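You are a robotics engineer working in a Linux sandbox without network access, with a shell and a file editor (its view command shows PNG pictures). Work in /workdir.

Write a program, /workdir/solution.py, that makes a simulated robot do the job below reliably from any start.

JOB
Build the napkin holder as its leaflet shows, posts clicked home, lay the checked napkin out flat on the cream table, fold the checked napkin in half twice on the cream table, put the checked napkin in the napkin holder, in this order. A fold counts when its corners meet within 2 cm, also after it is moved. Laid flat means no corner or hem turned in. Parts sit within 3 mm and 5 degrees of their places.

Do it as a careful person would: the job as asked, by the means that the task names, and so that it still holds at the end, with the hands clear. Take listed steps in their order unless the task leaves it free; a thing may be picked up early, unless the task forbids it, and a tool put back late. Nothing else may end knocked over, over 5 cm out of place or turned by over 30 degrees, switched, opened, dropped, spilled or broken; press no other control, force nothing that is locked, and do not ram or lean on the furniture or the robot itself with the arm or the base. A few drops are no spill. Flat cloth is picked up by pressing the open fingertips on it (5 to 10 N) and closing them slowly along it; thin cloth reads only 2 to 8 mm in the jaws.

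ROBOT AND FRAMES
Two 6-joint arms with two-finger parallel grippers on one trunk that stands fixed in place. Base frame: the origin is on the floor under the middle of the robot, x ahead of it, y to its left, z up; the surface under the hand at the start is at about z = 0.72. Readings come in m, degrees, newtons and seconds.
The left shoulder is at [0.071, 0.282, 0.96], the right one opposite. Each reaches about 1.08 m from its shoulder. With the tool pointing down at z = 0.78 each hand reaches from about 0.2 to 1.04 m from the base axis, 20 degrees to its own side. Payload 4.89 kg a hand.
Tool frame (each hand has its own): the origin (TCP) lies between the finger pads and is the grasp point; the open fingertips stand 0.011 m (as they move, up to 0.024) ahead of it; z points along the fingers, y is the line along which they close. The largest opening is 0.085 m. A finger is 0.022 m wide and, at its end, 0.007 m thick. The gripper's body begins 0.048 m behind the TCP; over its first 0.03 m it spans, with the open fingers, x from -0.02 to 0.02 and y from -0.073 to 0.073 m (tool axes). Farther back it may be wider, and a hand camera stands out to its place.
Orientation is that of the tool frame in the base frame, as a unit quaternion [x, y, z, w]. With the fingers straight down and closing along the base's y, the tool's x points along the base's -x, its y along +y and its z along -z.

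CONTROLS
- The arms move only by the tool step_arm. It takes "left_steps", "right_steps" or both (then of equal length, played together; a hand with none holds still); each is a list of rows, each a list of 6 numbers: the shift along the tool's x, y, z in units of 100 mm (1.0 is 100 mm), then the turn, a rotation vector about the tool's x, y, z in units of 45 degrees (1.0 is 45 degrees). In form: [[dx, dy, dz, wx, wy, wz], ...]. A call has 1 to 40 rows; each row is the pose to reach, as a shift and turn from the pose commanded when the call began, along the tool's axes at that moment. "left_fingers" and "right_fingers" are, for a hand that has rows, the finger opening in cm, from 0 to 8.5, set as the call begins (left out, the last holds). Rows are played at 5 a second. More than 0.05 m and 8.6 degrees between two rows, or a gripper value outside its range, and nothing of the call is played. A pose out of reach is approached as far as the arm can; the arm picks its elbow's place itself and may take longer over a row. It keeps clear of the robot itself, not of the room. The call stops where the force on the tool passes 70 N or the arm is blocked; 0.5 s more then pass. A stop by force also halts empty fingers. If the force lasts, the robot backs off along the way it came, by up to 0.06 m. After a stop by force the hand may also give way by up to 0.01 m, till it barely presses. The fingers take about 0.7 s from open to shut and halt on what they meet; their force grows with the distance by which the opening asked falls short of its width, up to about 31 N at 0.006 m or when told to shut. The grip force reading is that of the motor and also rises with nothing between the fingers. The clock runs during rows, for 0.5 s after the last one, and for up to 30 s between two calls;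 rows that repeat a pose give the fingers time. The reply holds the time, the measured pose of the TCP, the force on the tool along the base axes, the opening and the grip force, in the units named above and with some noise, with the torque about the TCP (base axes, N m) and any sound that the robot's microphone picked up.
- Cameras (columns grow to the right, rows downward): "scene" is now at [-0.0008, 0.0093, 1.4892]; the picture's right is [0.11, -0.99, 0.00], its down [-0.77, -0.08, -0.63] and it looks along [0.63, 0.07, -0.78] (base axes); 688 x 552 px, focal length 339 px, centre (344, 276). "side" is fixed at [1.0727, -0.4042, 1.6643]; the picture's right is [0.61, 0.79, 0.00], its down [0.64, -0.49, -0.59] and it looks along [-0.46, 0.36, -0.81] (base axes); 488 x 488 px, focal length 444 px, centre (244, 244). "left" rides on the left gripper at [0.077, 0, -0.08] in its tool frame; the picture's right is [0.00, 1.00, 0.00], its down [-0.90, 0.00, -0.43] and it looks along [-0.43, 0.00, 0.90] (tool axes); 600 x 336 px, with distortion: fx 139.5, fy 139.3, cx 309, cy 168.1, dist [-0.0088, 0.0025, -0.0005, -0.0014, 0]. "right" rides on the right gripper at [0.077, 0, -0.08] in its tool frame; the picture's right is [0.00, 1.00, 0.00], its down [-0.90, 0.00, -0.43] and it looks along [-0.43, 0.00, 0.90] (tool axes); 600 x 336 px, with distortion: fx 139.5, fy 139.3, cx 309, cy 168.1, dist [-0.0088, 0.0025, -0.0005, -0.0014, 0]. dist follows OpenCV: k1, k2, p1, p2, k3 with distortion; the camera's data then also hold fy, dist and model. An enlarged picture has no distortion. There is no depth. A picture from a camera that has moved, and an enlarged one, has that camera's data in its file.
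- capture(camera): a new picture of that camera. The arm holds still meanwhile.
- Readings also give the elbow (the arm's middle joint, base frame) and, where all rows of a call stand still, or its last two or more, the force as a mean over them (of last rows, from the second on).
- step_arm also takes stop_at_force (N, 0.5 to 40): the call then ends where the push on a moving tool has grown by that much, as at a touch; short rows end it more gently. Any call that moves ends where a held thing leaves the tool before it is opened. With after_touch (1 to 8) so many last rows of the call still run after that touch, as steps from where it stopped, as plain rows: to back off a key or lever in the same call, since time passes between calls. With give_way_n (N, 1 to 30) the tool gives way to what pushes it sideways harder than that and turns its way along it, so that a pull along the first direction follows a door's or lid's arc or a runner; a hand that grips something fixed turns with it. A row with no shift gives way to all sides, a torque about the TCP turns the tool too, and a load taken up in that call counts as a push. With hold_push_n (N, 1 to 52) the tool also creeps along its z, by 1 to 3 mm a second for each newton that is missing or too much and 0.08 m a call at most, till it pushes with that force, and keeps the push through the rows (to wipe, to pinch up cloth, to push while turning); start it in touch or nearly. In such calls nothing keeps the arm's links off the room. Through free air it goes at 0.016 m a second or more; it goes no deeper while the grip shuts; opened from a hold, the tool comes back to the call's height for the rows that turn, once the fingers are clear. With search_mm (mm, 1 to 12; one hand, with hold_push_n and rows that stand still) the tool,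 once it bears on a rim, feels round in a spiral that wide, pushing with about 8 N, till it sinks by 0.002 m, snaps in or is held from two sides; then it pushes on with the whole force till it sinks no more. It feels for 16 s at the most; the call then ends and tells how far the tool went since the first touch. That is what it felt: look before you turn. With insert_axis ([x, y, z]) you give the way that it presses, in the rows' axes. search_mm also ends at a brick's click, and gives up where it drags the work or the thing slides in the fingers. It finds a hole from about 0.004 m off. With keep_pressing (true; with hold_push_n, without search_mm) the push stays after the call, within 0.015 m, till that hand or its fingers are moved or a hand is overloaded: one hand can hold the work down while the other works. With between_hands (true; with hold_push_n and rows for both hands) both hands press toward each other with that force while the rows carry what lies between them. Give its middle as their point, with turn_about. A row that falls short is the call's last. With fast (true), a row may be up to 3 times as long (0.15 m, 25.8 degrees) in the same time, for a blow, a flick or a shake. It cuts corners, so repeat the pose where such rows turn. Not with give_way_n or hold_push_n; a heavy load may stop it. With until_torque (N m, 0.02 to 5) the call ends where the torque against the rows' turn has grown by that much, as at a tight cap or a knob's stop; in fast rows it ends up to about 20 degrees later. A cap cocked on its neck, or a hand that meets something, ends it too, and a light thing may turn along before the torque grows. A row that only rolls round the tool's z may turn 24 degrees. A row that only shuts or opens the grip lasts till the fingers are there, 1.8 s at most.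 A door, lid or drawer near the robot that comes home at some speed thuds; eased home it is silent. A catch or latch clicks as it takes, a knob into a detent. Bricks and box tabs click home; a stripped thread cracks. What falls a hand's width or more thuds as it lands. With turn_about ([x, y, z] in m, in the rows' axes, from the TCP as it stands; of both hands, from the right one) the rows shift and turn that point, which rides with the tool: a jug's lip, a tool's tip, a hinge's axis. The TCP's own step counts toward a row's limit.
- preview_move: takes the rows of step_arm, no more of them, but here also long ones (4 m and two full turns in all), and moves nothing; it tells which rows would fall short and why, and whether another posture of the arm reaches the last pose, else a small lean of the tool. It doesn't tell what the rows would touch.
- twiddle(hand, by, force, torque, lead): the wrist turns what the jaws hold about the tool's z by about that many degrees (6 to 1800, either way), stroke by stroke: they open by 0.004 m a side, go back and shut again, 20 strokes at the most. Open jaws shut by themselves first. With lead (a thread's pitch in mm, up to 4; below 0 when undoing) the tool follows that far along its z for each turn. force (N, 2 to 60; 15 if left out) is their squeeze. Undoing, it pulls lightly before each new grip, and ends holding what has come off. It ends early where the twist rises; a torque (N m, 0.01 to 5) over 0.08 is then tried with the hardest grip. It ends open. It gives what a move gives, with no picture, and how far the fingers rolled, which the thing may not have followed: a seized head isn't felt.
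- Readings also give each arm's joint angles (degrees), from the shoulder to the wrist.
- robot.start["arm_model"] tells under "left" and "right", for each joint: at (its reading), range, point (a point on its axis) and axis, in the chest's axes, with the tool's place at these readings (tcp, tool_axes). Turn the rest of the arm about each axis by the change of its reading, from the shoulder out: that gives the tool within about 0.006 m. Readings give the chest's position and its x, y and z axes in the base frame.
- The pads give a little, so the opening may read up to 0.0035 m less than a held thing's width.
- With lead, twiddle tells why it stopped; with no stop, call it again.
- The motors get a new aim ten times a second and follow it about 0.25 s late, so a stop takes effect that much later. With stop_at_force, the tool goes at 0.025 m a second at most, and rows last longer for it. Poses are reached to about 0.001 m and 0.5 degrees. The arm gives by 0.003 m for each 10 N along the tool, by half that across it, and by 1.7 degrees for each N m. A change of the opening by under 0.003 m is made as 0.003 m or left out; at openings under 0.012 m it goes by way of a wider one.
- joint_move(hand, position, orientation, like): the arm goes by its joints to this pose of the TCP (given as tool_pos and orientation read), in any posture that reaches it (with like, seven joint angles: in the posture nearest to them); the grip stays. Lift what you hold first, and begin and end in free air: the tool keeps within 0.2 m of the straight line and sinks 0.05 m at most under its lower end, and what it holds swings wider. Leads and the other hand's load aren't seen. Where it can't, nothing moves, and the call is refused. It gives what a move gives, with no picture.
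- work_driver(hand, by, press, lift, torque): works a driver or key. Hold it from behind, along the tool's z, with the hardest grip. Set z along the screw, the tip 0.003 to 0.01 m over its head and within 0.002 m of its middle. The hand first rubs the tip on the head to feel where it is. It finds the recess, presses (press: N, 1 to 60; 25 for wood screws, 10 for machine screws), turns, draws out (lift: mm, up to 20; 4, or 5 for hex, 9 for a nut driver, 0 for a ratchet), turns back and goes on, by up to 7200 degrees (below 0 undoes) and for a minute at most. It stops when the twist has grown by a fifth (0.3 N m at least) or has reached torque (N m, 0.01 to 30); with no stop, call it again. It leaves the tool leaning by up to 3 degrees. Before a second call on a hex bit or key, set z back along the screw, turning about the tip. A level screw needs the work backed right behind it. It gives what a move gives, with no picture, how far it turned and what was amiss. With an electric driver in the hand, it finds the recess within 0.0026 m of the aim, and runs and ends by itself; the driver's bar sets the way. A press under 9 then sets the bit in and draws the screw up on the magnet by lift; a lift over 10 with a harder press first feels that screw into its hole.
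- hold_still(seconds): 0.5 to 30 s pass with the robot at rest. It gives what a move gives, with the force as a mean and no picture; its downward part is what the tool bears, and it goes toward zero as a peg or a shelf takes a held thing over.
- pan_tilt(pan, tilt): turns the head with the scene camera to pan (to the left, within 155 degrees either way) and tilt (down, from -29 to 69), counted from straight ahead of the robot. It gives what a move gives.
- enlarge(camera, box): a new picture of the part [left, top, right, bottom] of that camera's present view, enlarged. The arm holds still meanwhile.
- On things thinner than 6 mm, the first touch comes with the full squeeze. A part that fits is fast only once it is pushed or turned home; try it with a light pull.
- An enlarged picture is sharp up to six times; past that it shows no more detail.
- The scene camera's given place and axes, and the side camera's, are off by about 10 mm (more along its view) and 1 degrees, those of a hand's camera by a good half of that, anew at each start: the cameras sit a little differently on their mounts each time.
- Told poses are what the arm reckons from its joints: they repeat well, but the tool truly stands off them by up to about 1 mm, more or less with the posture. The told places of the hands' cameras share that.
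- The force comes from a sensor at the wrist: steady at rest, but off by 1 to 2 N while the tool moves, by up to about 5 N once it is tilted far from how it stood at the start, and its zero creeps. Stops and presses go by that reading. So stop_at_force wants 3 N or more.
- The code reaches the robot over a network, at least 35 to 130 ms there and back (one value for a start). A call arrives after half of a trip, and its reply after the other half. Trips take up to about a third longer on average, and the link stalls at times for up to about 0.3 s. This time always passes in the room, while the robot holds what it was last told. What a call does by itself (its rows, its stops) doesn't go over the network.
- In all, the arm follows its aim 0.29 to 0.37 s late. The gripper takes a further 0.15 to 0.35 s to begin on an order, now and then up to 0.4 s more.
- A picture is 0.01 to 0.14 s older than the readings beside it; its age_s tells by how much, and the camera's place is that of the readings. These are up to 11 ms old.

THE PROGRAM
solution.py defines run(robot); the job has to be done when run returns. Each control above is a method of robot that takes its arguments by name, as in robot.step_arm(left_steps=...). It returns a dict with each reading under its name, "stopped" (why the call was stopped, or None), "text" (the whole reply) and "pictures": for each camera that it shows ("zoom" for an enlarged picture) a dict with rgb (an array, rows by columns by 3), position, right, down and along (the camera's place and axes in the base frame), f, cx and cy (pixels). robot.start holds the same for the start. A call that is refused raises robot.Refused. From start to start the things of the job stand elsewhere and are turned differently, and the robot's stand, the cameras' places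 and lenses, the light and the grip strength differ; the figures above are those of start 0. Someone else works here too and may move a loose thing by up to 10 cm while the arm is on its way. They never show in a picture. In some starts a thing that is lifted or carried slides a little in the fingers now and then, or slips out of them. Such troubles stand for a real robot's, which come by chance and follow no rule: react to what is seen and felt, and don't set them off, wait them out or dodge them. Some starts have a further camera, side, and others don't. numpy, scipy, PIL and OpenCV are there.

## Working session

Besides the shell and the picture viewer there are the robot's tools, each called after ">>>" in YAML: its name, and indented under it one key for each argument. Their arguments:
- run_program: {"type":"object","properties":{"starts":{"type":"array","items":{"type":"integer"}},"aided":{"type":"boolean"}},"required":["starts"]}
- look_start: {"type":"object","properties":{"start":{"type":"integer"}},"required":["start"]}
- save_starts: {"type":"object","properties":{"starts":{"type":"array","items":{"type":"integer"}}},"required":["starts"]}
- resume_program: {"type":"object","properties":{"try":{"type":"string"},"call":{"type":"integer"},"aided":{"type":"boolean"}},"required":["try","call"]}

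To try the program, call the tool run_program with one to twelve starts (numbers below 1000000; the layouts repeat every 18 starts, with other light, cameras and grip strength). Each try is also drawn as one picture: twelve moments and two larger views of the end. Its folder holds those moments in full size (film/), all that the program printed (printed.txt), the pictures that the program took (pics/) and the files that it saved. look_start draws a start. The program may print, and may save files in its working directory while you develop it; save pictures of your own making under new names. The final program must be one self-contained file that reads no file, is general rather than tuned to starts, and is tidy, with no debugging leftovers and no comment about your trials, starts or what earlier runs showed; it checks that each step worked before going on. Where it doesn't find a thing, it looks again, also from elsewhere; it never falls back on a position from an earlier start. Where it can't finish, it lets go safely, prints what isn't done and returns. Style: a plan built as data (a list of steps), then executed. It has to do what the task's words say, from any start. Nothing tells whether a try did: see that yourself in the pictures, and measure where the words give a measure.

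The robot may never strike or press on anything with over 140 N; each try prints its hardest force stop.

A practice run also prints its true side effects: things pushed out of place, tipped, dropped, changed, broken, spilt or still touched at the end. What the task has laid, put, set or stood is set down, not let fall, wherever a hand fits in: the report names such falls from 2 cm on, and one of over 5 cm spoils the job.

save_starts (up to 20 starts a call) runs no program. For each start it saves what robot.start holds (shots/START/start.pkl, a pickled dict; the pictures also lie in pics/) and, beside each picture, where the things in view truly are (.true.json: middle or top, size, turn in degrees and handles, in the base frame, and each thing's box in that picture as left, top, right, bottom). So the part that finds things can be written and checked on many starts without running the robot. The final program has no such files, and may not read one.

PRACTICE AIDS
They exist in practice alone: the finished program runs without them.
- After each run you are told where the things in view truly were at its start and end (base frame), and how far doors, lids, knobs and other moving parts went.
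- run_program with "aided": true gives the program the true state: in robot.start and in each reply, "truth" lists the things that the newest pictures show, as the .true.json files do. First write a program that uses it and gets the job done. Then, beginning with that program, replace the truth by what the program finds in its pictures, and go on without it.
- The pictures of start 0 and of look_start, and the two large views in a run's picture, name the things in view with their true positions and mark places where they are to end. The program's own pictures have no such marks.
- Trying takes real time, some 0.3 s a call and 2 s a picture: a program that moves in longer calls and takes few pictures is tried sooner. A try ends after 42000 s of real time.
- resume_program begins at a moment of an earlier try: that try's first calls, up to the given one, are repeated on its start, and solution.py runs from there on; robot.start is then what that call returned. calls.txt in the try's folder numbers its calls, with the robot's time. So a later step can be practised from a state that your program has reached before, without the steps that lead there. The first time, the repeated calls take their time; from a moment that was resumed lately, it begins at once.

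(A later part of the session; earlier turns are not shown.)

```bash
cd /workdir && cat src/core.py src/bench.py
```

```text
import collections
import functools
import itertools
import re

import cv2
import numpy as np
from scipy import ndimage, optimize
from scipy.spatial.transform import Rotation

HANDS = ("left", "right")
TABLE = 0.72
UP = np.array([0.0, 0.0, 1.0])
DOWN = np.diag([-1.0, 1.0, -1.0])
TIP = 0.024


class Trouble(Exception):
    """A step did not work out."""


# ---------------------------------------------------------------- geometry

def vec(*values):
    return np.array(values, float)


def norm(v):
    return float(np.linalg.norm(v))


def unit(v):
    return np.asarray(v, float) / max(norm(v), 1e-12)


def at_height(p, z):
    return vec(p[0], p[1], z)


def heading(v):
    return float(np.degrees(np.arctan2(v[1], v[0])))


def direction(degrees):
    return vec(np.cos(np.radians(degrees)), np.sin(np.radians(degrees)), 0)


def wrap(degrees, period=360.0):
    return (degrees + period / 2) % period - period / 2


def rotation(rotvec):
    return cv2.Rodrigues(np.asarray(rotvec, float))[0]


def turn(axis, degrees):
    return rotation(unit(axis) * np.radians(degrees))


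def pose(position, axes=None):
    frame = np.eye(4)
    frame[:3, 3] = position
    if axes is not None:
        frame[:3, :3] = axes
    return frame


def shifted(frame, shift):
    return pose(frame[:3, 3] + shift, frame[:3, :3])


def apply(frame, points):
    return np.asarray(points) @ frame[:3, :3].T + frame[:3, 3]


def facing(yaw, tilt=0.0, lean=0.0):
    """Tool axes: fingers down and the camera's back towards `yaw`; `tilt` swings the fingertips
    forward about the closing line, `lean` swings them to the left."""
    return turn(UP, yaw) @ turn((1, 0, 0), lean) @ turn((0, 1, 0), -tilt) @ DOWN


def swing_and_yaw(axes):
    pivot = np.cross(-UP, axes[:, 2])
    swing = unit(pivot) * np.arctan2(norm(pivot), -axes[2, 2])
    return swing, heading(-(rotation(-swing) @ axes)[:, 0])


# ---------------------------------------------------------------- the arms

class Arm:
    """Closed-form inverse kinematics of one arm, elbow up, from the robot's own arm model."""

    def __init__(self, name, start):
        model = start["arm_model"][name]
        points = np.array(model["point"]) + start["chest position"]
        across = unit(model["axis"][1])
        flat = [p - across * (p @ across) for p in points]
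        self.mirror = vec(1, -1 if name == "left" else 1, 1)
        self.root = points[0]
        self.upper, self.fore = norm(flat[3] - flat[1]), norm(flat[4] - flat[3])
        self.side = abs((points[5] - points[0]) @ across)
        self.wrist = abs((points[6] - points[5]) @ unit(model["axis"][5]))
        self.hand = abs((np.array(model["tcp"]) - model["point"][5]) @ unit(model["axis"][6]))
        self.limits = np.delete(np.array(model["range"]), 2, 0)

    def solve(self, frame):
        """Joint angles and the places of shoulder, elbow, forearm's end and two wrist joints."""
        x, z = frame[:3, 0] * self.mirror, frame[:3, 2] * self.mirror
        centre = (frame[:3, 3] - self.root) * self.mirror - z * self.hand
        if np.hypot(*centre[:2]) < self.side + 0.05:
            return None
        pan = heading(centre) - np.degrees(np.arcsin(self.side / np.hypot(*centre[:2])))
        out, across = direction(pan), direction(pan + 90)
        link = unit(np.cross(z, across))
        end = centre - link * self.wrist - across * self.side
        bend = (end @ end - self.upper ** 2 - self.fore ** 2) / (2 * self.upper * self.fore)
        if abs(bend) >= 1:
            return None
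        elbow = np.arccos(bend)
        lift = np.arctan2(end @ out, end[2]) - np.arctan2(self.fore * np.sin(elbow), self.upper + self.fore * bend)
        pitch = np.degrees(lift + elbow) - wrap(np.degrees(np.arctan2(link @ out, link[2])) - 90)
        roll = np.degrees(np.arctan2(np.cross(x, link) @ z, -x @ link))
        angles = vec(pan, np.degrees(lift), np.degrees(elbow), pitch, np.degrees(np.arccos(z @ across)), roll)
        knee = self.upper * (out * np.sin(lift) + UP * np.cos(lift))
        places = np.array([across * self.side, knee, end, end + across * self.side, centre])
        return angles, places * self.mirror + self.root

    def margin(self, frame):
        """Degrees left to the nearest joint limit or singular posture; below 0 if out of reach."""
        solution = self.solve(frame)
        if solution is None:
            return -90.0
        q = solution[0]
        return float(min((q - self.limits[:, 0]).min(), (self.limits[:, 1] - q).min(),
                         q[2] - 10, q[4] - 20, 160 - q[4]))

    def yaw(self, frame):
        """The tool's yaw, counted so that a straight change of it keeps the last joint in range."""
        yaw = swing_and_yaw(frame[:3, :3])[1]
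        solution = self.solve(frame)
        rough = heading(frame[:3, 3] - self.root) if solution is None else \
            (solution[0][0] - solution[0][5]) * self.mirror[1]
        return rough + wrap(yaw - rough)

    def line(self, begin, end):
        """The pose as a function of the share of the way, and the turn in degrees."""
        swings = [swing_and_yaw(f[:3, :3])[0] for f in (begin, end)]
        yaws = [self.yaw(f) for f in (begin, end)]

        def between(s):
            axes = rotation(swings[0] + s * (swings[1] - swings[0])) @ facing(yaws[0] + s * (yaws[1] - yaws[0]))
            return pose(begin[:3, 3] + s * (end[:3, 3] - begin[:3, 3]), axes)

        stops = [between(s)[:3, :3] for s in np.linspace(0, 1, 5)]
        return between, 4 * max(np.degrees(Rotation.from_matrix(a.T @ b).magnitude())
                                for a, b in zip(stops, stops[1:]))


class Rig:
    """The robot's calls, in poses of the base frame."""

    def __init__(self, robot):
        self.robot = robot
        self.state, self.snaps = dict(robot.start), 0
        self.arms = {hand: Arm(hand, robot.start) for hand in HANDS}

    def call(self, name, **arguments):
        reply = getattr(self.robot, name)(**arguments)
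        self.state.update(reply)
        self.snaps += bool(re.search(r"heard:.*(snap|click)", reply["text"]))
        return reply

    def tool(self, hand):
        return pose(self.state[hand + "_tool_pos"], Rotation.from_quat(self.state[hand + "_orientation"]).as_matrix())

    def place(self, hand):
        return np.array(self.state[hand + "_tool_pos"])

    def force(self, hand):
        return np.array(self.state[hand + "_ft_force"])

    def opening(self, hand):
        return self.state[hand + "_opening"]

    def rows(self, paths, speed):
        """Cut the hands' paths, which have equally many stops, into rows that they play together."""
        rows = {hand: [] for hand in paths}
        last = {hand: self.tool(hand) for hand in paths}
        for stops in zip(*paths.values()):
            goal = dict(zip(paths, stops))
            lines = {hand: self.arms[hand].line(last[hand], goal[hand]) for hand in paths}
            count = max(max(norm(goal[h][:3, 3] - last[h][:3, 3]) * 5 / speed, lines[h][1] / 8.2) for h in paths)
            count = max(1, int(np.ceil(count - 0.02)))
            for hand in paths:
                rows[hand] += [lines[hand][0](k / count) for k in range(1, count + 1)]
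            last = goal
        return rows

    def follow(self, paths, speed=0.24, fingers=None, rest=0, **options):
        """Move along straight pieces at `speed` (m/s); `fingers` is an opening in m."""
        rows = self.rows(paths, speed)
        rows = {hand: frames + frames[-1:] * rest for hand, frames in rows.items()}
        origin = {hand: self.tool(hand) for hand in paths}
        for first in range(0, len(next(iter(rows.values()))), 40):
            arguments = dict(options)
            for hand, frames in rows.items():
                steps = [np.linalg.inv(origin[hand]) @ frame for frame in frames[first:first + 40]]
                arguments[hand + "_steps"] = [
                    np.r_[s[:3, 3] * 10, Rotation.from_matrix(s[:3, :3]).as_rotvec() * 4 / np.pi].tolist()
                    for s in steps]
                origin[hand] = origin[hand] @ steps[-1]
                if fingers is not None:
                    arguments[hand + "_fingers"] = 100 * float(fingers)
            reply = self.call("step_arm", **arguments)
            if reply["stopped"]:
                break
        return reply

    def move(self, hand, *stops, **options):
        return self.follow({hand: stops}, **options)

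    def nudge(self, hand, shift, **options):
        return self.move(hand, shifted(self.tool(hand), shift), **options)

    def stay(self, hands, rows=2, fingers=None, **options):
        for hand in [hands] if isinstance(hands, str) else hands:
            options[hand + "_steps"] = [[0.0] * 6] * rows
            if fingers is not None:
                options[hand + "_fingers"] = 100 * float(fingers)
        return self.call("step_arm", **options)


# ---------------------------------------------------------------- the work place and the ways through it

def block(middle, half, axes=None):
    return pose(middle, axes), np.asarray(half, float)


def block_of(shape, frame):
    return frame @ pose(shape.middle), shape.half


def room_around(balls, blocks):
    """The least distance between balls, rows of (middle, radius), and blocks."""
    frames, halves = np.array([b[0] for b in blocks]), np.array([b[1] for b in blocks])
    beyond = np.abs((balls[:, :3] - frames[:, None, :3, 3]) @ frames[:, :3, :3]) - halves[:, None]
    return float((np.linalg.norm(np.maximum(beyond, 0), axis=2) + np.minimum(beyond.max(2), 0) - balls[:, 3]).min())


@functools.cache
def hand_balls(opening):
    """Balls that fill the hand and its camera; the larger ones are oversized to keep them farther off."""
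    tip, y = tip_reach(opening), opening / 2
    half = [(x, y + 0.0035, tip - z, 0.0035) for x in (-0.008, 0, 0.008) for z in (0.003, 0.011)]
    half += [(x, y + 0.007, tip - z, 0.007) for x in (-0.004, 0.004) for z in (0.021, 0.033)]
    half += [(0, y + 0.016, tip - 0.052, 0.016), (0, 0.045 + opening / 8, -0.064, 0.024), (0, 0.015, -0.068, 0.024)]
    middle = [(0, 0, -0.105, 0.048), (0, 0, -0.15, 0.052), (0, 0, -0.2, 0.055), (0.083, 0, -0.09, 0.027)]
    return np.array(half + [(x, -y, z, r) for x, y, z, r in half] + middle)


class Part:
    def __init__(self, shape, frame):
        self.shape, self.frame = shape, frame

    @property
    def place(self):
        return self.frame[:3, 3]


class Load:
    """A part in a hand: `frame` is its frame in the tool's, `origin` where it was taken from."""

    def __init__(self, part, hand, grip, frame):
        self.shape, self.origin, self.hand, self.grip, self.frame = part.shape, part.frame, hand, grip, frame

    def tool(self, frame):
        """The tool pose that puts the part in that frame."""
        return frame @ np.linalg.inv(self.frame)


class Bench:
    """What is known of the table and the things on it; moves the hands past them."""

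    def __init__(self, robot):
        self.rig = Rig(robot)
        self.eyes = {hand: Eye(self.rig, hand) for hand in HANDS}
        self.holder = self.table = self.heap = self.load = None
        self.back, self.back_end = 2.0, 2.0
        self.spot = self.napkin = self.seen = self.trail = None
        self.folds, self.spoilt = 0, []
        self.fitted, self.loose, self.clicked = {}, [], set()

    def things(self, skip=None):
        """The plate and the parts, as (shape, frame)."""
        if self.holder is None:
            return []
        return ([(PLATE, self.holder)] + [(shape, self.holder @ SEATS[seat]) for seat, shape in self.fitted.items()]
                + [(part.shape, part.frame) for part in self.loose if part is not skip])

    def fixtures(self):
        """The table, the robot's stand and trunk, and whatever stands behind the work and beside the table."""
        lean = turn((0, 1, 0), 30)
        blocks = [block((1, 0, TABLE - 1), (2, 2, 1)), block((-0.1, 0, 0.4), (0.28, 0.7, 0.4)), block((-0.2, 0, 0.5), (0.25, 0.06, 1)),
                  block(vec(self.back, self.back_end - 2, TABLE) + lean[:, 0], (1, 2, 0.33), lean)]
        if self.table is not None:
            (near, _, _), (far, left, _) = self.table.min(0), self.table.max(0)
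            blocks += [block((near + 1, left + 1.12, TABLE), (1, 1, 0.2)), block((far + 1.01, 0, TABLE + 1.11), (1, 3, 1))]
        return blocks

    def blocks(self, skip=None):
        """All that the hands have to miss: the fixtures and the things."""
        blocks = self.fixtures()
        blocks += [block_of(SLAB if shape is PLATE else shape, frame) for shape, frame in self.things(skip)]
        if self.holder is not None:
            blocks += [(self.holder @ pose(peg), vec(0.004, 0.004, 0.009)) for peg in PEGS]
        return blocks + ([] if self.heap is None else [self.heap])

    def room(self, hand, tool, opening, blocks, loaded=False):
        """The least distance of hand and wrist from the blocks; below 0 also where the arm can't take the pose."""
        arm = self.rig.arms[hand]
        if arm.margin(tool) < 4:
            return -1.0
        balls = hand_balls(round(opening, 3)).copy()
        if loaded and self.load is not None and self.load.hand == hand:
            balls = np.r_[balls, np.c_[apply(self.load.frame, self.load.shape.corners), np.full(8, 0.005)]]
        balls[:, :3] = apply(tool, balls[:, :3])
        other_arm = block(arm.root * (1, -1, 1) + (0.09, 0, 0.24), (0.13, 0.14, 0.35))
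        return room_around(np.r_[balls, np.c_[arm.solve(tool)[1][2:], np.full(3, 0.075)]], blocks + [other_arm])

    def passable(self, hand, stops, blocks):
        for begin, end in zip(stops, stops[1:]):
            between, angle = self.rig.arms[hand].line(begin, end)
            count = 2 + int(max(norm(end[:3, 3] - begin[:3, 3]) / 0.04, angle / 8))
            if min(self.room(hand, between(k / count), 0.06, blocks, True) for k in range(1, count)) < 0:
                return False
        return True

    def travel(self, hand, goal, fingers=None, speed=0.24):
        """Up, across and down to the goal, by the lowest way that is free."""
        here, blocks, root = self.rig.tool(hand), self.blocks(), self.rig.arms[hand].root
        for height, drawn_in in itertools.product((0.83, 0.92, 1.05), (False, True)):
            stops = [shifted(frame, UP * max(0, height - frame[2, 3])) for frame in (here, goal)]
            if drawn_in:
                out = heading(stops[0][:3, 3] + stops[1][:3, 3] - 2 * root)
                yaw = sum(self.rig.arms[hand].yaw(frame) for frame in stops) / 2
                stops.insert(1, pose(at_height(root + direction(out) * 0.5, height + 0.05), facing(yaw)))
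            if self.passable(hand, stops, blocks):
                break
        else:
            raise Trouble(f"no free way for the {hand} hand")
        stops = [b for a, b in zip([here] + stops, stops + [goal]) if not np.allclose(a, b)]
        reply = self.rig.move(hand, *stops or [goal], fingers=fingers, speed=speed)
        if reply["stopped"] or norm(self.rig.place(hand) - goal[:3, 3]) > 0.01:
            raise Trouble(f"the {hand} hand did not get there: {reply['stopped']}")

    def park(self, hand):
        side = 1 if hand == "left" else -1
        spot = vec(0.33, side * 0.75, 1.08)
        if norm(self.rig.place(hand) - spot) > 0.05:
            self.travel(hand, pose(spot, facing(side * 20)))

    def take_over(self, hand):
        """Get the other arm out of this one's way."""
        self.park(HANDS[hand == "left"])

    def viewpoint(self, hand, target, distance, yaw=0.0):
        """A pose from which the hand's camera sees the target from as straight above as the arm allows."""
        out, blocks = heading(target - self.rig.arms[hand].root), self.blocks()
        for lean in (-10, 0, 10, 20, 30, 40, 50):
            tool = self.eyes[hand].aim(target, distance, turn(direction(out - 90), lean) @ facing(yaw))
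            if self.room(hand, tool, 0.085, blocks) > 0.02:
                return tool
        return None

    def view(self, hand, points, distance, yaw=0.0):
        """Go and look at the points from above."""
        tool = self.viewpoint(hand, np.mean(points, axis=0), distance, yaw)
        if tool is None:
            raise Trouble(f"the {hand} hand's camera can't get there")
        self.take_over(hand)
        self.travel(hand, tool, fingers=0.085)
        return self.eyes[hand].look(points)

    def nearer_hand(self, place):
        return min(HANDS, key=lambda hand: abs(norm(at_height(place - self.rig.arms[hand].root, 0)) - 0.5))

    def supports(self, middle, half, cell):
        """Points of a grid about `middle` on the table or on the plate."""
        places = Plan(middle, half, cell).grid().reshape(-1, 3)
        places = places[inside(self.table, places) > -0.01]
        on_plate = np.abs(apply(np.linalg.inv(self.holder), places)[:, :2]).max(1) < SLAB.half[0]
        places[on_plate, 2] = self.holder[2, 3]
        return places


def area(middle, half, height=0.05):
    """The corners of a box that stands on the table."""
    return at_height(middle, TABLE + height / 2) + SIGNS * (half, half, height / 2)


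# ---------------------------------------------------------------- grips and regrips

SEATS = {("post", k): pose(PEGS[k] + UP * POST.half[2]) for k in range(4)}
SEATS |= {("slat", k): pose((PEGS[k] + PEGS[(k + 1) % 4]) / 2 + UP * 0.028, turn(UP, 90 * k)) for k in range(4)}
LEFT_SLAT, NEAR_SLAT, RIGHT_SLAT, FAR_SLAT = (("slat", k) for k in range(4))
SYMMETRIES = {POST: [pose((0, 0, 0), turn(UP, 90 * k)) for k in range(4)],
              SLAT: [np.diag([a, b, a * b, 1.0]) for a in (1, -1) for b in (1, -1)]}


class Grip:
    """A tool pose in a part's frame, as deep as the fingertips can go and stay within the part's outline."""

    def __init__(self, shape, closing, angle, shift=0.0, spare=0.003):
        y = np.eye(3)[closing]
        z = turn(y, angle) @ np.eye(3)[3 - closing]
        x, point = np.cross(y, z), vec(shift, 0, 0)
        ahead = np.abs(z) > 0.1
        depth = ((shape.half - spare - point * np.sign(z) - 0.011 * np.abs(x))[ahead] / np.abs(z[ahead])).min()
        self.frame = pose(point + z * (min(depth, 0.018) - TIP), np.column_stack([x, y, z]))
        self.width, self.centred = 2 * shape.half[closing], shift == 0
        self.cost = 12 * abs(shift) + 40 * (spare - 0.003)
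        ends = apply(np.linalg.inv(self.frame), shape.corners) - (0.077, 0, -0.08)
        self.cost += 0.6 * (np.degrees(np.arctan2(ends[:, 0], ends[:, 2])).max() > 21)


GRIPS = {POST: [Grip(POST, 1, quarter + angle) for quarter in (0, 90, 180, 270) for angle in (0, 20, 33, 45, 57, 70)],
         SLAT: [Grip(SLAT, 1, angle, shift, spare) for angle in (-40, -20, 0, 20, 40)
                for shift in (0, -0.03, 0.03, -0.06, 0.06) for spare in (0.006, 0.016)]}
PLAY = 0.011


def backed(tool, shape):
    """Where a hand waits and looks before it goes to that pose."""
    return shifted(tool, UP * (0.04 if shape is POST else 0.06) - tool[:3, 2] * 0.05)


def holds(bench, shape, frame, blocks, hands=HANDS):
    """The ways to hold a part that rests in that frame: (hand, grip) -> (cost, tool pose)."""
    found = {}
    for symmetry, grip in itertools.product(SYMMETRIES[shape], GRIPS[shape]):
        tool = frame @ symmetry @ grip.frame
        if abs(tool[2, 1]) > 0.3 or tool[2, 2] > -0.5:
            continue
        for hand in hands:
            arm, opening = bench.rig.arms[hand], grip.width + PLAY
            margin = arm.margin(shifted(tool, UP * 0.1))
            if margin < 6 or bench.room(hand, tool, opening, blocks) < 0.001 or arm.margin(backed(tool, shape)) < 6:
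                continue
            cost = (grip.cost + 1 + tool[2, 2] + max(0, 25 - margin) / 25 + 0.3 * (hand == "left")
                    + max(0, 0.012 - bench.room(hand, tool, opening, blocks[1:])) * 80)
            if cost < found.get((hand, grip), (np.inf,))[0]:
                found[hand, grip] = cost, tool
    return found


def best_leg(first, second):
    """The cheapest way to hold a part at both ends of a carry, as (cost, hand, grip, pick pose, put pose)."""
    legs = [(1 + first[key][0] + second[key][0], *key, first[key][1], second[key][1]) for key in first if key in second]
    return min(legs, key=lambda leg: leg[0], default=(np.inf,) + (None,) * 4)


def rests(bench, part, blocks):
    """Free frames in which the part could be put down for a new grip."""
    reach, plate = norm(part.shape.half) + 0.03, len(bench.fixtures())
    free = [place for place in bench.supports(bench.holder[:3, 3], 0.5, 0.05)
            if inside(bench.table, place) > reach and room_around(np.r_[place + UP * (reach + 0.002), reach][None], blocks) > 0
            and room_around(np.r_[place + UP * 0.013, reach][None], blocks[1:plate] + blocks[plate + 1:]) > 0
            and abs(np.abs(apply(np.linalg.inv(bench.holder), place)[:2]).max() - SLAB.half[0]) > reach]
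    spots = []
    for place in sorted(free, key=lambda place: norm(place - part.place) + norm(place - bench.holder[:3, 3])):
        if len(spots) < 5 and all(norm(place - spot) > 0.12 for spot in spots):
            spots.append(place)
    kinds = [(np.eye(3), yaw) for yaw in range(0, 90 if part.shape is POST else 180, 30)]
    kinds += [(LYING, yaw) for yaw in range(0, 360, 30) if part.shape is POST]
    return [resting(part.shape, turn(UP, yaw) @ axes, spot) for spot in spots for axes, yaw in kinds]


def route(bench, part, goal):
    """The cheapest way to get the part to the goal, with up to two regrips: its cost, its first leg and
    whether that leg ends at the goal."""
    blocks = bench.blocks(skip=part)
    start, end = holds(bench, part.shape, part.frame, blocks), holds(bench, part.shape, goal, blocks)
    direct = best_leg(start, end)
    options = [(direct[0], direct, True)]
    if start and end and direct[0] > 4:
        stops = [holds(bench, part.shape, frame, blocks) for frame in rests(bench, part, blocks)]
        lasts = [best_leg(stop, end)[0] for stop in stops]
        for stop, last in zip(stops, lasts):
            first = best_leg(start, stop)
            if first[0] < np.inf:
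                last = min([last] + [best_leg(stop, other)[0] + more for other, more in zip(stops, lasts) if more < last])
                options.append((first[0] + last, first, False))
    return min(options, key=lambda option: option[0])
```

```bash
cd /workdir && cat src/outline.py src/main.py src/dev.py src/rs.py src/eye.py
```

```text
# ---------------------------------------------------------------- the napkin's outline

SIDE, CHECK, BLUR = 0.331, 0.083, 0.0035
Mark = collections.namedtuple("Mark", "place out corner")


class Outline:
    """The napkin as it lies, seen from above: `mask` and `stripes` are maps on the plan."""

    def __init__(self, plan, mask, stripes):
        contours, _ = cv2.findContours(mask.astype(np.uint8), cv2.RETR_EXTERNAL, cv2.CHAIN_APPROX_NONE)
        rim = ndimage.gaussian_filter1d(plan.places(max(contours, key=len)[:, 0, ::-1]), 1.0, axis=0, mode="wrap")
        along = np.cumsum(np.linalg.norm(rim - np.roll(rim, 1, 0), axis=1))
        self.rim = np.column_stack([np.interp(np.arange(along[0], along[-1], 0.002), along, v) for v in rim.T])
        self.plan, self.mask, self.stripes = plan, mask, stripes & mask
        self.middle = plan.places(np.argwhere(mask).mean(0))
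        self.share = mask.sum() * plan.cell ** 2 / SIDE ** 2
        self.depths = (ndimage.distance_transform_edt(mask) - ndimage.distance_transform_edt(~mask)) * plan.cell

    def depth(self, points):
        """How far the points lie inside the outline."""
        return ndimage.map_coordinates(self.depths, self.plan.cells(np.atleast_2d(points)).T, order=1, mode="nearest")

    def edge(self, point, way):
        """Where the cloth ends on the way from the point."""
        ray = point + np.outer(np.arange(0, SIDE, 0.001), unit(way))
        return ray[np.argmax(self.depth(ray) < 0)] - unit(way) * BLUR

    def tips(self):
        """The outline's sharp points, as (place, way out, sharpness from 0 to 1)."""
        before, after = (np.roll(self.rim, shift, 0) - self.rim for shift in (18, -18))
        angles = np.abs(wrap(np.degrees(np.arctan2(before[:, 1], before[:, 0]) - np.arctan2(after[:, 1], after[:, 0]))))
        sharp = (angles == ndimage.minimum_filter1d(angles, 21, mode="wrap")) & (angles < 150)
        sharp &= self.depth(self.rim + (before + after) / 2) > 0
        return [(self.rim[k], -unit(unit(before[k]) + unit(after[k])), float(ramp(angles[k], 150, 100)))
                for k in np.flatnonzero(sharp)]

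    def crossings(self):
        """Where two stripes cross, each with the four ways in which the stripes lead off, in turn."""
        stripes, angles = cv2.GaussianBlur(self.stripes.astype(np.float32), (0, 0), 0.8), np.arange(0, 180, 6)
        runs = []
        for angle in angles:
            kernel = np.zeros((27, 27), np.float32)
            np.add.at(kernel, tuple(np.rint(13 + np.outer(direction(angle)[:2], np.linspace(-13, 13, 53))).astype(int)), 1 / 53)
            runs.append(cv2.filter2D(stripes, -1, kernel))
        pairs = list(itertools.product(range(15), range(11, 20)))
        both = functools.reduce(np.maximum, (np.minimum(runs[k], runs[(k + j) % 30]) for k, j in pairs))
        found = []
        for cell in np.argwhere((both > 0.6) & (both == ndimage.maximum_filter(both, 15))):
            here = ndimage.gaussian_filter1d([run[tuple(cell)] for run in runs], 1, mode="wrap")
            k, j = max(pairs, key=lambda pair: here[pair[0]] * here[sum(pair) % 30])
            found.append((self.plan.places(cell), [direction(6 * k + 6 * j * (n % 2) + 180 * (n // 2)) for n in range(4)]))
        return found

    def hem_point(self, crossing, way):
        """The end of the stripe that leads off that way, if it meets the rim one check farther on, as at a hem."""
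        steps = np.arange(0, CHECK + 0.014, 0.002)
        rays = [crossing + np.outer(steps, turn(UP, skew) @ way) for skew in range(-12, 13, 3)]
        shown = [self.stripes[tuple(np.rint(self.plan.cells(ray[5:33])).astype(int).T)].mean() for ray in rays]
        ray = rays[int(np.argmax(ndimage.gaussian_filter1d(shown, 1)))]
        outside = np.flatnonzero(self.depth(ray) < 0)
        return ray[outside[0]] if max(shown) > 0.7 and len(outside) and steps[outside[0]] > CHECK - 0.012 else None

    def marks(self):
        """The true corners and the points of true hems that lie on the rim."""
        found = []
        for crossing, ways in self.crossings():
            ends = [self.hem_point(crossing, way) for way in ways]
            for end, following in zip(ends, ends[1:] + ends[:1]):
                if end is not None:
                    found.append(Mark(end, unit(end - crossing), False))
                    if following is not None:
                        found.append(Mark(end + following - crossing, unit(end + following - 2 * crossing), True))
        return found

    def hems(self):
        """The stretches of the rim that are true hems, each as its points in turn."""
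        ways, found = np.roll(self.rim, -7, 0) - np.roll(self.rim, 7, 0), []
        for mark in self.marks:
            k = np.linalg.norm(self.rim - mark.place, axis=1).argmin()
            if not mark.corner and not any(k in stretch for stretch in found):
                straight = np.roll(np.abs(ways @ mark.out) < 0.57 * np.linalg.norm(ways, axis=1), -k)
                found.append((k + np.arange(-straight[::-1].argmin(), straight.argmin())) % len(self.rim))
        return [self.rim[stretch] for stretch in found if len(stretch) > 30]

    def band(self, angle):
        """The middle of the napkin along that heading if its hems ran across it, and how well the stripes agree."""
        normal = direction(angle)
        rim = (self.rim - self.middle) @ normal
        stripes = (self.plan.places(np.argwhere(self.stripes)) - self.middle) @ normal
        spare = (SIDE - np.ptp(rim)) / 2
        middles = (rim.max() + rim.min()) / 2 + np.linspace(-1, 1, 41) * max(spare, 0)

        def near(values, line):
            return np.exp(-((values - middles[:, None] - line) / 0.005) ** 2).sum(1)

        scores = sum(near(stripes, k * CHECK) for k in (-1, 0, 1)) + sum(near(rim, k * SIDE / 2) for k in (-1, 1))
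        return scores.max() * ramp(spare, -0.02, -0.003), angle, middles[scores.argmax()]

    def corners(self):
        """Where the four corners would be, in turn, if nothing were turned in."""
        first = max(self.band(angle) for angle in np.arange(0, 180, 1.5))
        first = max(self.band(first[1] + angle) for angle in np.arange(-1, 1.1, 0.5))
        second = max(self.band(first[1] + 90 + angle) for angle in np.arange(-8, 8.1, 0.5))
        normals = np.array([direction(first[1]), direction(second[1]), UP])
        return np.array([self.middle + np.linalg.solve(normals, (first[2] + a * SIDE / 2, second[2] + b * SIDE / 2, 0))
                         for a, b in ((1, 1), (-1, 1), (-1, -1), (1, -1))])

    def gaps(self):
        """Points along the hems' proper places, corners first, as (distance from the cloth, point, way out)."""
        centre, found = self.corners.mean(0), []
        for share, (corner, following) in itertools.product(np.arange(8) / 8, zip(self.corners, np.roll(self.corners, -1, 0))):
            point = corner + share * (following - corner)
            out = unit((corner + following) / 2 - centre) if share else unit(corner - centre)
            nearest = self.rim[np.linalg.norm(self.rim - point, axis=1).argmin()]
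            found.append((-self.depth(point)[0], point, unit(out * 0.008 + point - nearest)))
        return found

    @property
    def flat(self):
        return self.share > 0.95 and max(gap for gap, _, _ in self.gaps()) < 0.012

    def box(self):
        """The middle of the smallest rectangle around the outline and its two sides as vectors, the longer first."""
        corners = self.plan.places(cv2.boxPoints(cv2.minAreaRect(self.plan.cells(self.rim).astype(np.float32))))
        return corners.mean(0), *sorted((corners[1] - corners[0], corners[2] - corners[1]), key=norm, reverse=True)

    def measures(self, length, width):
        """Is it a rectangle of about that size?"""
        _, long, short = self.box()
        return (-0.022 < norm(long) - length < 0.02 and -0.022 < norm(short) - width < 0.02
                and self.share * SIDE ** 2 > 0.85 * norm(long) * norm(short))


def blueness(view, points):
    """How much bluer than the table the points look; NaN where they are out of the picture or behind the fingers."""
    red, _, blue = untinted(view)
    rays = (points - view.place) @ view.fingers[0][1][:3, :3]
    return np.where(-rays[..., 0] < 0.65 * rays[..., 2], view.sample(view.project(points), blue - red), np.nan)


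def trace(view, middle, allowed, height=TABLE):
    """The napkin's outline, or None, and whether all of it shows. `allowed` tells at which points it may lie."""
    plan = Plan(middle, 0.45, 0.002, height + 0.003)
    places = plan.grid()
    blue = blueness(view, places)
    shown = np.isfinite(blue)
    blue = np.where(shown & allowed(places), blue, 0)
    core = ndimage.binary_opening(blue > 0.42, iterations=2)
    labels, count = ndimage.label(ndimage.binary_dilation(core, iterations=5))
    if not count:
        return None, False
    near = labels == 1 + ndimage.sum(core, labels, range(1, count + 1)).argmax()
    mask = ndimage.binary_fill_holes(ndimage.binary_closing(near & (blue > 0.15), iterations=2))
    mask = ndimage.binary_opening(mask)
    if mask.sum() * plan.cell ** 2 < 0.004:
        return None, False
    red = plan.draw(view, view.logs[..., 0])
    stripes = cv2.morphologyEx(np.nan_to_num(red), cv2.MORPH_TOPHAT, np.ones((7, 7))) > 0.25
    return Outline(plan, mask, stripes), bool(ndimage.binary_erosion(shown, iterations=3)[mask].all())


# ---------------------------------------------------------------- the plan

Step = collections.namedtuple("Step", "name action arguments recovery attempts")


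def recover_part(bench):
    sort_out_parts(bench)


def recover_napkin(bench):
    """Put the cloth down; tells the step to go back to if its folds are lost."""
    put_cloth_down(bench)
    return LAY_FLAT if bench.folds < 0 else None


def clear_hands(bench):
    for hand in HANDS:
        bench.park(hand)


LAY_FLAT = Step("lay the napkin out flat", lay_flat, (), recover_napkin, 2)
PLAN = [
    Step("find the base and its parts", get_bearings, (), None, 3),
    Step("click the far left post home", fit_part, (("post", 0),), recover_part, 5),
    Step("click the far right post home", fit_part, (("post", 3),), recover_part, 5),
    Step("click the near left post home", fit_part, (("post", 1),), recover_part, 5),
    Step("click the near right post home", fit_part, (("post", 2),), recover_part, 5),
    Step("slide the left slat in", fit_part, (LEFT_SLAT,), recover_part, 5),
    Step("slide the right slat in", fit_part, (RIGHT_SLAT,), recover_part, 5),
    Step("slide the near slat in", fit_part, (NEAR_SLAT,), recover_part, 5),
    Step("slide the far slat in", fit_part, (FAR_SLAT,), recover_part, 5),
    Step("make room for the napkin", make_room, (), None, 3),
    LAY_FLAT,
    Step("fold the napkin in half", fold_once, (), recover_napkin, 5),
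    Step("fold the napkin in half again", fold_again, (), recover_napkin, 5),
    Step("put the napkin in the holder", put_away, (), recover_napkin, 4),
    Step("take the hands away", clear_hands, (), None, 2),
]


def run(robot):
    bench, failures, index, recovery = Bench(robot), collections.Counter(), 0, None
    while index < len(PLAN):
        step = PLAN[index]
        try:
            earlier, recovery = recovery and recovery(bench), None
            if earlier:
                index = PLAN.index(earlier)
                continue
            note('STEP', step.name, round(time.time() - T0))
            step.action(bench, *step.arguments)
            index += 1
        except (Trouble, robot.Refused) as trouble:
            print(f"{step.name}: {trouble}")
            note('TROUBLE', trouble)
            failures[index] += 1
            recovery = step.recovery
            if failures[index] >= step.attempts:
                print("Not done:", "; ".join(step.name for step in PLAN[index:]))
                return
    print("Done.", round(time.time() - T0))
import os, time, pickle
np.set_printoptions(precision=4, suppress=True, linewidth=150)
START = int(os.getcwd().split('start')[-1].split('_')[0]) if 'start' in os.getcwd() else -1
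T0 = time.time()
_call = Rig.call
def _logged(self, name, **k):
    r = _call(self, name, **k)
    self.n = getattr(self, 'n', 0) + 1
    extra = [l for l in r['text'].split('\n') if not l.startswith(('t:', 'left_', 'right_', 'chest', 'head', 'left j', 'right j')) and 'times; it has' not in l]
    with open('log.txt', 'a') as f:
        f.write(f"#{self.n} t={self.state['t']} real={time.time()-T0:.0f} {name} " + str({a: (len(b) if a.endswith('_steps') else b) for a, b in k.items()}) + ''.join(
            f" | {h[0]} {self.state[h+'_tool_pos']} F{self.state[h+'_ft_force']} o={self.state[h+'_opening']} g={self.state[h+'_gripper_force']}" for h in HANDS if h + '_steps' in k) + ' ' + ' / '.join(extra) + '\n')
    return r
Rig.call = _logged
def note(*a):
    with open('log.txt', 'a') as f:
        print('   >>', *a, file=f)
def truth(rig, name):
    return [t for t in rig.state.get('truth', []) if t['name'] == name]
def snap(rig, cam, p, rad, tag):
    "dev picture about world point p"
    if cam in HANDS:
        c = dict(f=139.5, cx=309, cy=168); d = apply(np.linalg.inv(rig.tool(cam)), p) - vec(.077, 0, -.08)
        v = vec(d[1], d @ vec(-.903, 0, -.43), d @ vec(-.43, 0, .903)); W, H = 600, 336
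    else:
        if not hasattr(rig, 'sc') or rig.sc[0] != rig.state['head pan, tilt']:
            rig.sc = rig.state['head pan, tilt'], rig.call('capture', camera='scene')['pictures']['scene']
        c = rig.sc[1]; d = p - c['position']; v = vec(d @ c['right'], d @ c['down'], d @ c['along']); H, W = c['rgb'].shape[:2]
    u = c['cx'] + c['f'] * v[0] / v[2]; w = c['cy'] + c['f'] * v[1] / v[2]; r = c['f'] * rad / v[2]
    rx = min(r * W / H, W / 2); r = min(r, H / 2); u = np.clip(u, rx, W - rx); w = np.clip(w, r, H - r)
    pic = rig.call('enlarge', camera=cam, box=[int(u - rx), int(w - r), int(u + rx), int(w + r)])['pictures']['zoom']
    cv2.imwrite(f's{rig.n:03d}_{tag}.png', pic['rgb'][:, :, ::-1])
    return pic
def dbg(view, tag, *things):
    global DBG
    DBG = globals().get('DBG', 0) + 1
    k = 2 if tag == 'stock' else 1
    im = cv2.resize(view.rgb, None, fx=k, fy=k, interpolation=cv2.INTER_CUBIC)
    for shape, frame in things:
        for p in visible_edges(view, shape, frame, [t for t in things if t[0] is not shape])[1]:
            cv2.circle(im, (int((p[0] * k + (k - 1) / 2) * 8), int((p[1] * k + (k - 1) / 2) * 8)), 5, (0, 255, 0), -1, cv2.LINE_AA, 3)
    cv2.imwrite(f'd{DBG:03d}_{tag}.jpg', im[:, :, ::-1])
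    pickle.dump((dict(rgb=view.rgb, told=view.told, frame=view.frame, f=view.f, centre=view.centre, white=view.white, fingers=[(s.boxes, f) for s, f in view.fingers]), [(s.boxes, f) for s, f in things]), open(f'd{DBG:03d}_{tag}.pkl', 'wb'))
    note('pic', DBG, tag)
LAST = {}
def _px(napkin, p):
    c = napkin.plan.cells(p); return int((napkin.plan.count - c[1]) * 2), int((napkin.plan.count - c[0]) * 2)
def dbg_cloth(bench, view, napkin, whole):
    global DBG
    DBG = globals().get('DBG', 0) + 1
    t = truth(bench.rig, 'checked napkin'); t = t[0] if t else None
    pickle.dump((dict(rgb=view.rgb, told=view.told, frame=view.frame, f=view.f, centre=view.centre, white=view.white, fingers=[(s.boxes, f) for s, f in view.fingers]), []), open(f'd{DBG:03d}_cloth.pkl', 'wb'))
    pickle.dump(dict(truth=t, table=bench.table, holder=bench.holder, spot=bench.spot, trail=bench.trail, back=(bench.back, bench.back_end), middle=None if napkin is None else napkin.middle, call=bench.rig.n, fitted=list(bench.fitted), eyes={h: (e.mount, e.trim, e.white, e.lens.f, e.lens.centre) for h, e in bench.eyes.items()}, more={k: v for k, v in vars(bench).items() if k not in ('rig', 'eyes', 'fitted', 'loose', 'load')}), open(f'd{DBG:03d}_state.pk', 'wb'))
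    if napkin is None:
        cv2.imwrite(f'c{DBG:03d}.jpg', view.rgb[:, :, ::-1]); return note('pic', DBG, 'no napkin')
    im = np.nan_to_num(napkin.plan.draw(view, view.rgb.astype(np.float32)))[::-1, ::-1, ::-1].astype(np.uint8)
    im = cv2.resize(im, None, fx=2, fy=2, interpolation=cv2.INTER_CUBIC)
    for p in napkin.rim[::3]: cv2.circle(im, _px(napkin, p), 1, (0, 255, 255), -1)
    sq = napkin.share > 0.6
    if sq: cv2.polylines(im, [np.array([_px(napkin, p) for p in napkin.corners])], True, (0, 160, 0), 1)
    for k, p in enumerate(t['own_corners'] if t else []): cv2.circle(im, _px(napkin, np.array(p)), 5, (0, 0, 255), 2); cv2.putText(im, str(k), _px(napkin, np.array(p) + (0.01, 0, 0)), 0, 0.6, (0, 0, 255), 2)
    _, a, b = napkin.box()
    text = f"#{bench.rig.n} a={napkin.share:.3f} box={norm(a):.3f}x{norm(b):.3f}" + (f" gap={max(g[0] for g in napkin.gaps()):.3f}" if sq else '') + (f" open={t['lies_open']} top={t['top_z']}" if t else '')
    u, v = _px(napkin, napkin.middle); u, v = np.clip(u, 270, 630), np.clip(v, 270, 630)
    LAST.update(im=im, napkin=napkin, name=f'c{DBG:03d}.jpg', crop=(slice(v - 270, v + 270), slice(u - 270, u + 270)))
    cv2.putText(im, text, (u - 268, v + 262), 0, 0.48, (0, 0, 0), 3); cv2.putText(im, text, (u - 268, v + 262), 0, 0.48, (255, 255, 255), 1)
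    cv2.imwrite(LAST['name'], im[LAST['crop']])
    c = np.array(t['own_corners']) if t else None
    note('cloth', DBG, text, '' if whole else 'CUT', '' if t is None else f"d={[round(1000 * norm(c[i] - c[j])) for i, j in ((0, 1), (1, 2), (2, 3), (3, 0), (0, 2), (1, 3))]} z={(1000 * (c[:, 2] - TABLE)).round().astype(int).tolist()}")
def dbg_plan(tag, tools):
    for hand, T in tools.items():
        p = apply(T, UP * 0.02); y = T[:3, 1] * (0.008 if tag == 'sweep' else 0.028)
        if LAST:
            cv2.line(LAST['im'], _px(LAST['napkin'], p - y), _px(LAST['napkin'], p + y), (255, 0, 255) if hand == 'left' else (0, 255, 0), 3)
            cv2.imwrite(LAST['name'], LAST['im'][LAST['crop']])
    note(tag, [(h[0], T[:2, 3].round(3).tolist(), round(swing_and_yaw(T[:3, :3])[1]), round(np.degrees(np.arccos(min(1, -T[2, 2]))))) for h, T in tools.items()])
def dbg_map(free):
    cv2.imwrite('map.png', cv2.resize(free[::-1, ::-1].astype(np.uint8) * 255, None, fx=2, fy=2, interpolation=cv2.INTER_NEAREST))
def dbg_hands(bench, tag, hands, box=(195, 90, 425, 280)):
    if not DETAIL: return
    for h in hands:
        pic = bench.rig.call('enlarge', camera=h, box=list(box))['pictures']['zoom']
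        cv2.imwrite(f's{bench.rig.n:03d}{h[0]}_{tag}.jpg', pic['rgb'][:, 60:-60, ::-1])
        t = truth(bench.rig, 'checked napkin')
        if t:
            c = np.array(t[0]['own_corners']); k = apply(np.linalg.inv(bench.rig.tool(h)), c) * 1000
            note(tag, 'o', bench.rig.opening(h), ((c - (0, 0, TABLE)) * 1000).round().astype(int).tolist(), 'd', [round(1000 * norm(c[i] - c[j])) for i, j in ((0, 1), (1, 2), (2, 3), (3, 0), (0, 2), (1, 3))], 'tool', k[np.linalg.norm(k, axis=1) < 50].round().astype(int).tolist())
DETAIL = True
CAP = 5400
def dbg_cap():
    if time.time() - T0 > CAP: raise TimeUp()
class TimeUp(Exception): pass

class Revived:
    def __init__(self, robot, start): self._r, self.start = robot, start
    def __getattr__(self, n): return getattr(self._r, n)
def revive(robot, run, number):
    "a Bench as it was at picture `number` of that run"
    s = pickle.load(open(f'/workdir/runs/{run}/d{number:03d}_state.pk', 'rb'))
    start = dict(pickle.load(open('/workdir/shots/0/start.pkl', 'rb'))); start.update({k: v for k, v in robot.start.items() if k != 'pictures'})
    if 'eyes' not in s:
        start['pictures'] = {h: robot.capture(camera=h)['pictures'][h] for h in HANDS}
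    bench = Bench(Revived(robot, start))
    if 'eyes' in s:
        for h in HANDS:
            e = bench.eyes[h]; e.mount, e.trim, e.white, e.lens.f, e.lens.centre = s['eyes'][h]
        bench.fitted = {k: POST if k[0] == 'post' else SLAT for k in s['fitted']}
        for k, v in s['more'].items(): setattr(bench, k, v)
    else:
        for l in open(f'/workdir/runs/{run}/log.txt'):
            if '>> calib' in l:
                bench.eyes[l.split()[2]].trim = jolted(np.eye(4), np.array(l.split('[')[1].split(']')[0].split(), float) / 1000)
        bench.fitted = {k: POST if k[0] == 'post' else SLAT for k in SEATS}
    bench.table, bench.holder, bench.spot, bench.trail = s['table'], s['holder'], s['spot'], s['trail']
    bench.back, bench.back_end = s['back']
    bench.napkin = None if s['middle'] is None else at_height(s['middle'], TABLE)
    return bench
def peek(bench, hand, middle, distance=0.4):
    "picture of the napkin by this hand, leaving the other where it is"
    if 1:
        side = SIDES[hand]
        tool = bench.eyes[hand].aim(middle, distance, facing(0, 0, -side * 25), 0.07)
        bench.travel(hand, tool, fingers=0.085)
        view = bench.eyes[hand].look(area(middle, 0.24, 0))
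    napkin, whole = trace(view, middle, lambda p: inside(bench.table, p) > -0.02)
    dbg_cloth(bench, view, napkin, whole)
    return napkin


# ---------------------------------------------------------------- pictures

class View:
    """An undistorted picture; `frame` holds the camera's place and its right, down and along axes."""

    def __init__(self, picture, trim=np.eye(4), white=None):
        self.rgb, self.white = picture["rgb"], white
        self.told = camera_frame(picture)
        self.frame = self.told @ trim
        self.f, self.centre = picture["f"], vec(picture["cx"], picture["cy"]) - 0.5
        self.logs = np.log(cv2.GaussianBlur(self.rgb.astype(np.float32), (0, 0), 0.7) + 12)
        self.fingers = []

    @property
    def place(self):
        return self.frame[:3, 3]

    def project(self, points):
        local = (np.asarray(points) - self.place) @ self.frame[:3, :3]
        return self.centre + self.f * local[..., :2] / np.maximum(local[..., 2:], 1e-4)

    def scale(self, points):
        """Pixels to the metre at these points."""
        return self.f / np.maximum((points - self.place) @ self.frame[:3, 2], 0.02)

    def sample(self, pixels, image=None):
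        """Colours at the pixels; NaN outside the picture."""
        image = self.rgb.astype(np.float32) if image is None else image
        grid = pixels.astype(np.float32).reshape(len(pixels), -1, 2)
        colours = cv2.remap(image, grid, None, cv2.INTER_LINEAR, borderValue=(np.nan,) * 3)
        return colours.reshape(pixels.shape[:-1] + image.shape[2:])


def camera_frame(picture):
    axes = np.column_stack([picture["right"], picture["down"], picture["along"]])
    return pose(picture["position"], Rotation.from_matrix(axes).as_matrix())


class Eye:
    """The camera on one hand; `trim` corrects its told place and `white` is the table's tint in it."""

    def __init__(self, rig, hand):
        self.rig, self.hand = rig, hand
        self.lens = View(rig.robot.start["pictures"][hand])
        self.mount = np.linalg.inv(rig.tool(hand)) @ self.lens.told
        self.trim, self.white = np.eye(4), None

    def look(self, points=None):
        """An enlarged picture that takes in the points as far as it can, or else the whole view."""
        tool, size = self.rig.tool(self.hand), vec(*self.lens.rgb.shape[1::-1])
        low, high = vec(0, 0), size
        if points is not None:
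            self.lens.frame = tool @ self.mount @ self.trim
            pixels = self.lens.project(points).clip(0, size)
            low, high = pixels.min(0), pixels.max(0)
        half = np.maximum((high - low) / 2, 24)
        middle = ((low + high) / 2).clip(half, size - half)
        box = np.r_[np.floor(middle - half), np.ceil(middle + half)].astype(int).tolist()
        picture = self.rig.call("enlarge", camera=self.hand, box=box)["pictures"]["zoom"]
        # The camera's place is reckoned from the tool's reading, so that the two can't disagree.
        place = self.rig.place(self.hand) + camera_frame(picture)[:3, :3] @ self.mount[:3, :3].T @ self.mount[:3, 3]
        view = View({**picture, "position": place}, self.trim, self.white)
        view.fingers = [(fingers_shape(round(self.rig.opening(self.hand), 3)), tool)]
        if self.white is None:
            view.white = self.white = table_white(view)
        return view

    def aim(self, target, distance, axes, slope=0.2):
        """The tool pose with these axes whose camera sees the target, at that slope towards the fingers."""
        return pose(target - axes @ (unit((-slope, 0, 1)) * distance + self.mount[:3, 3]), axes)
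```

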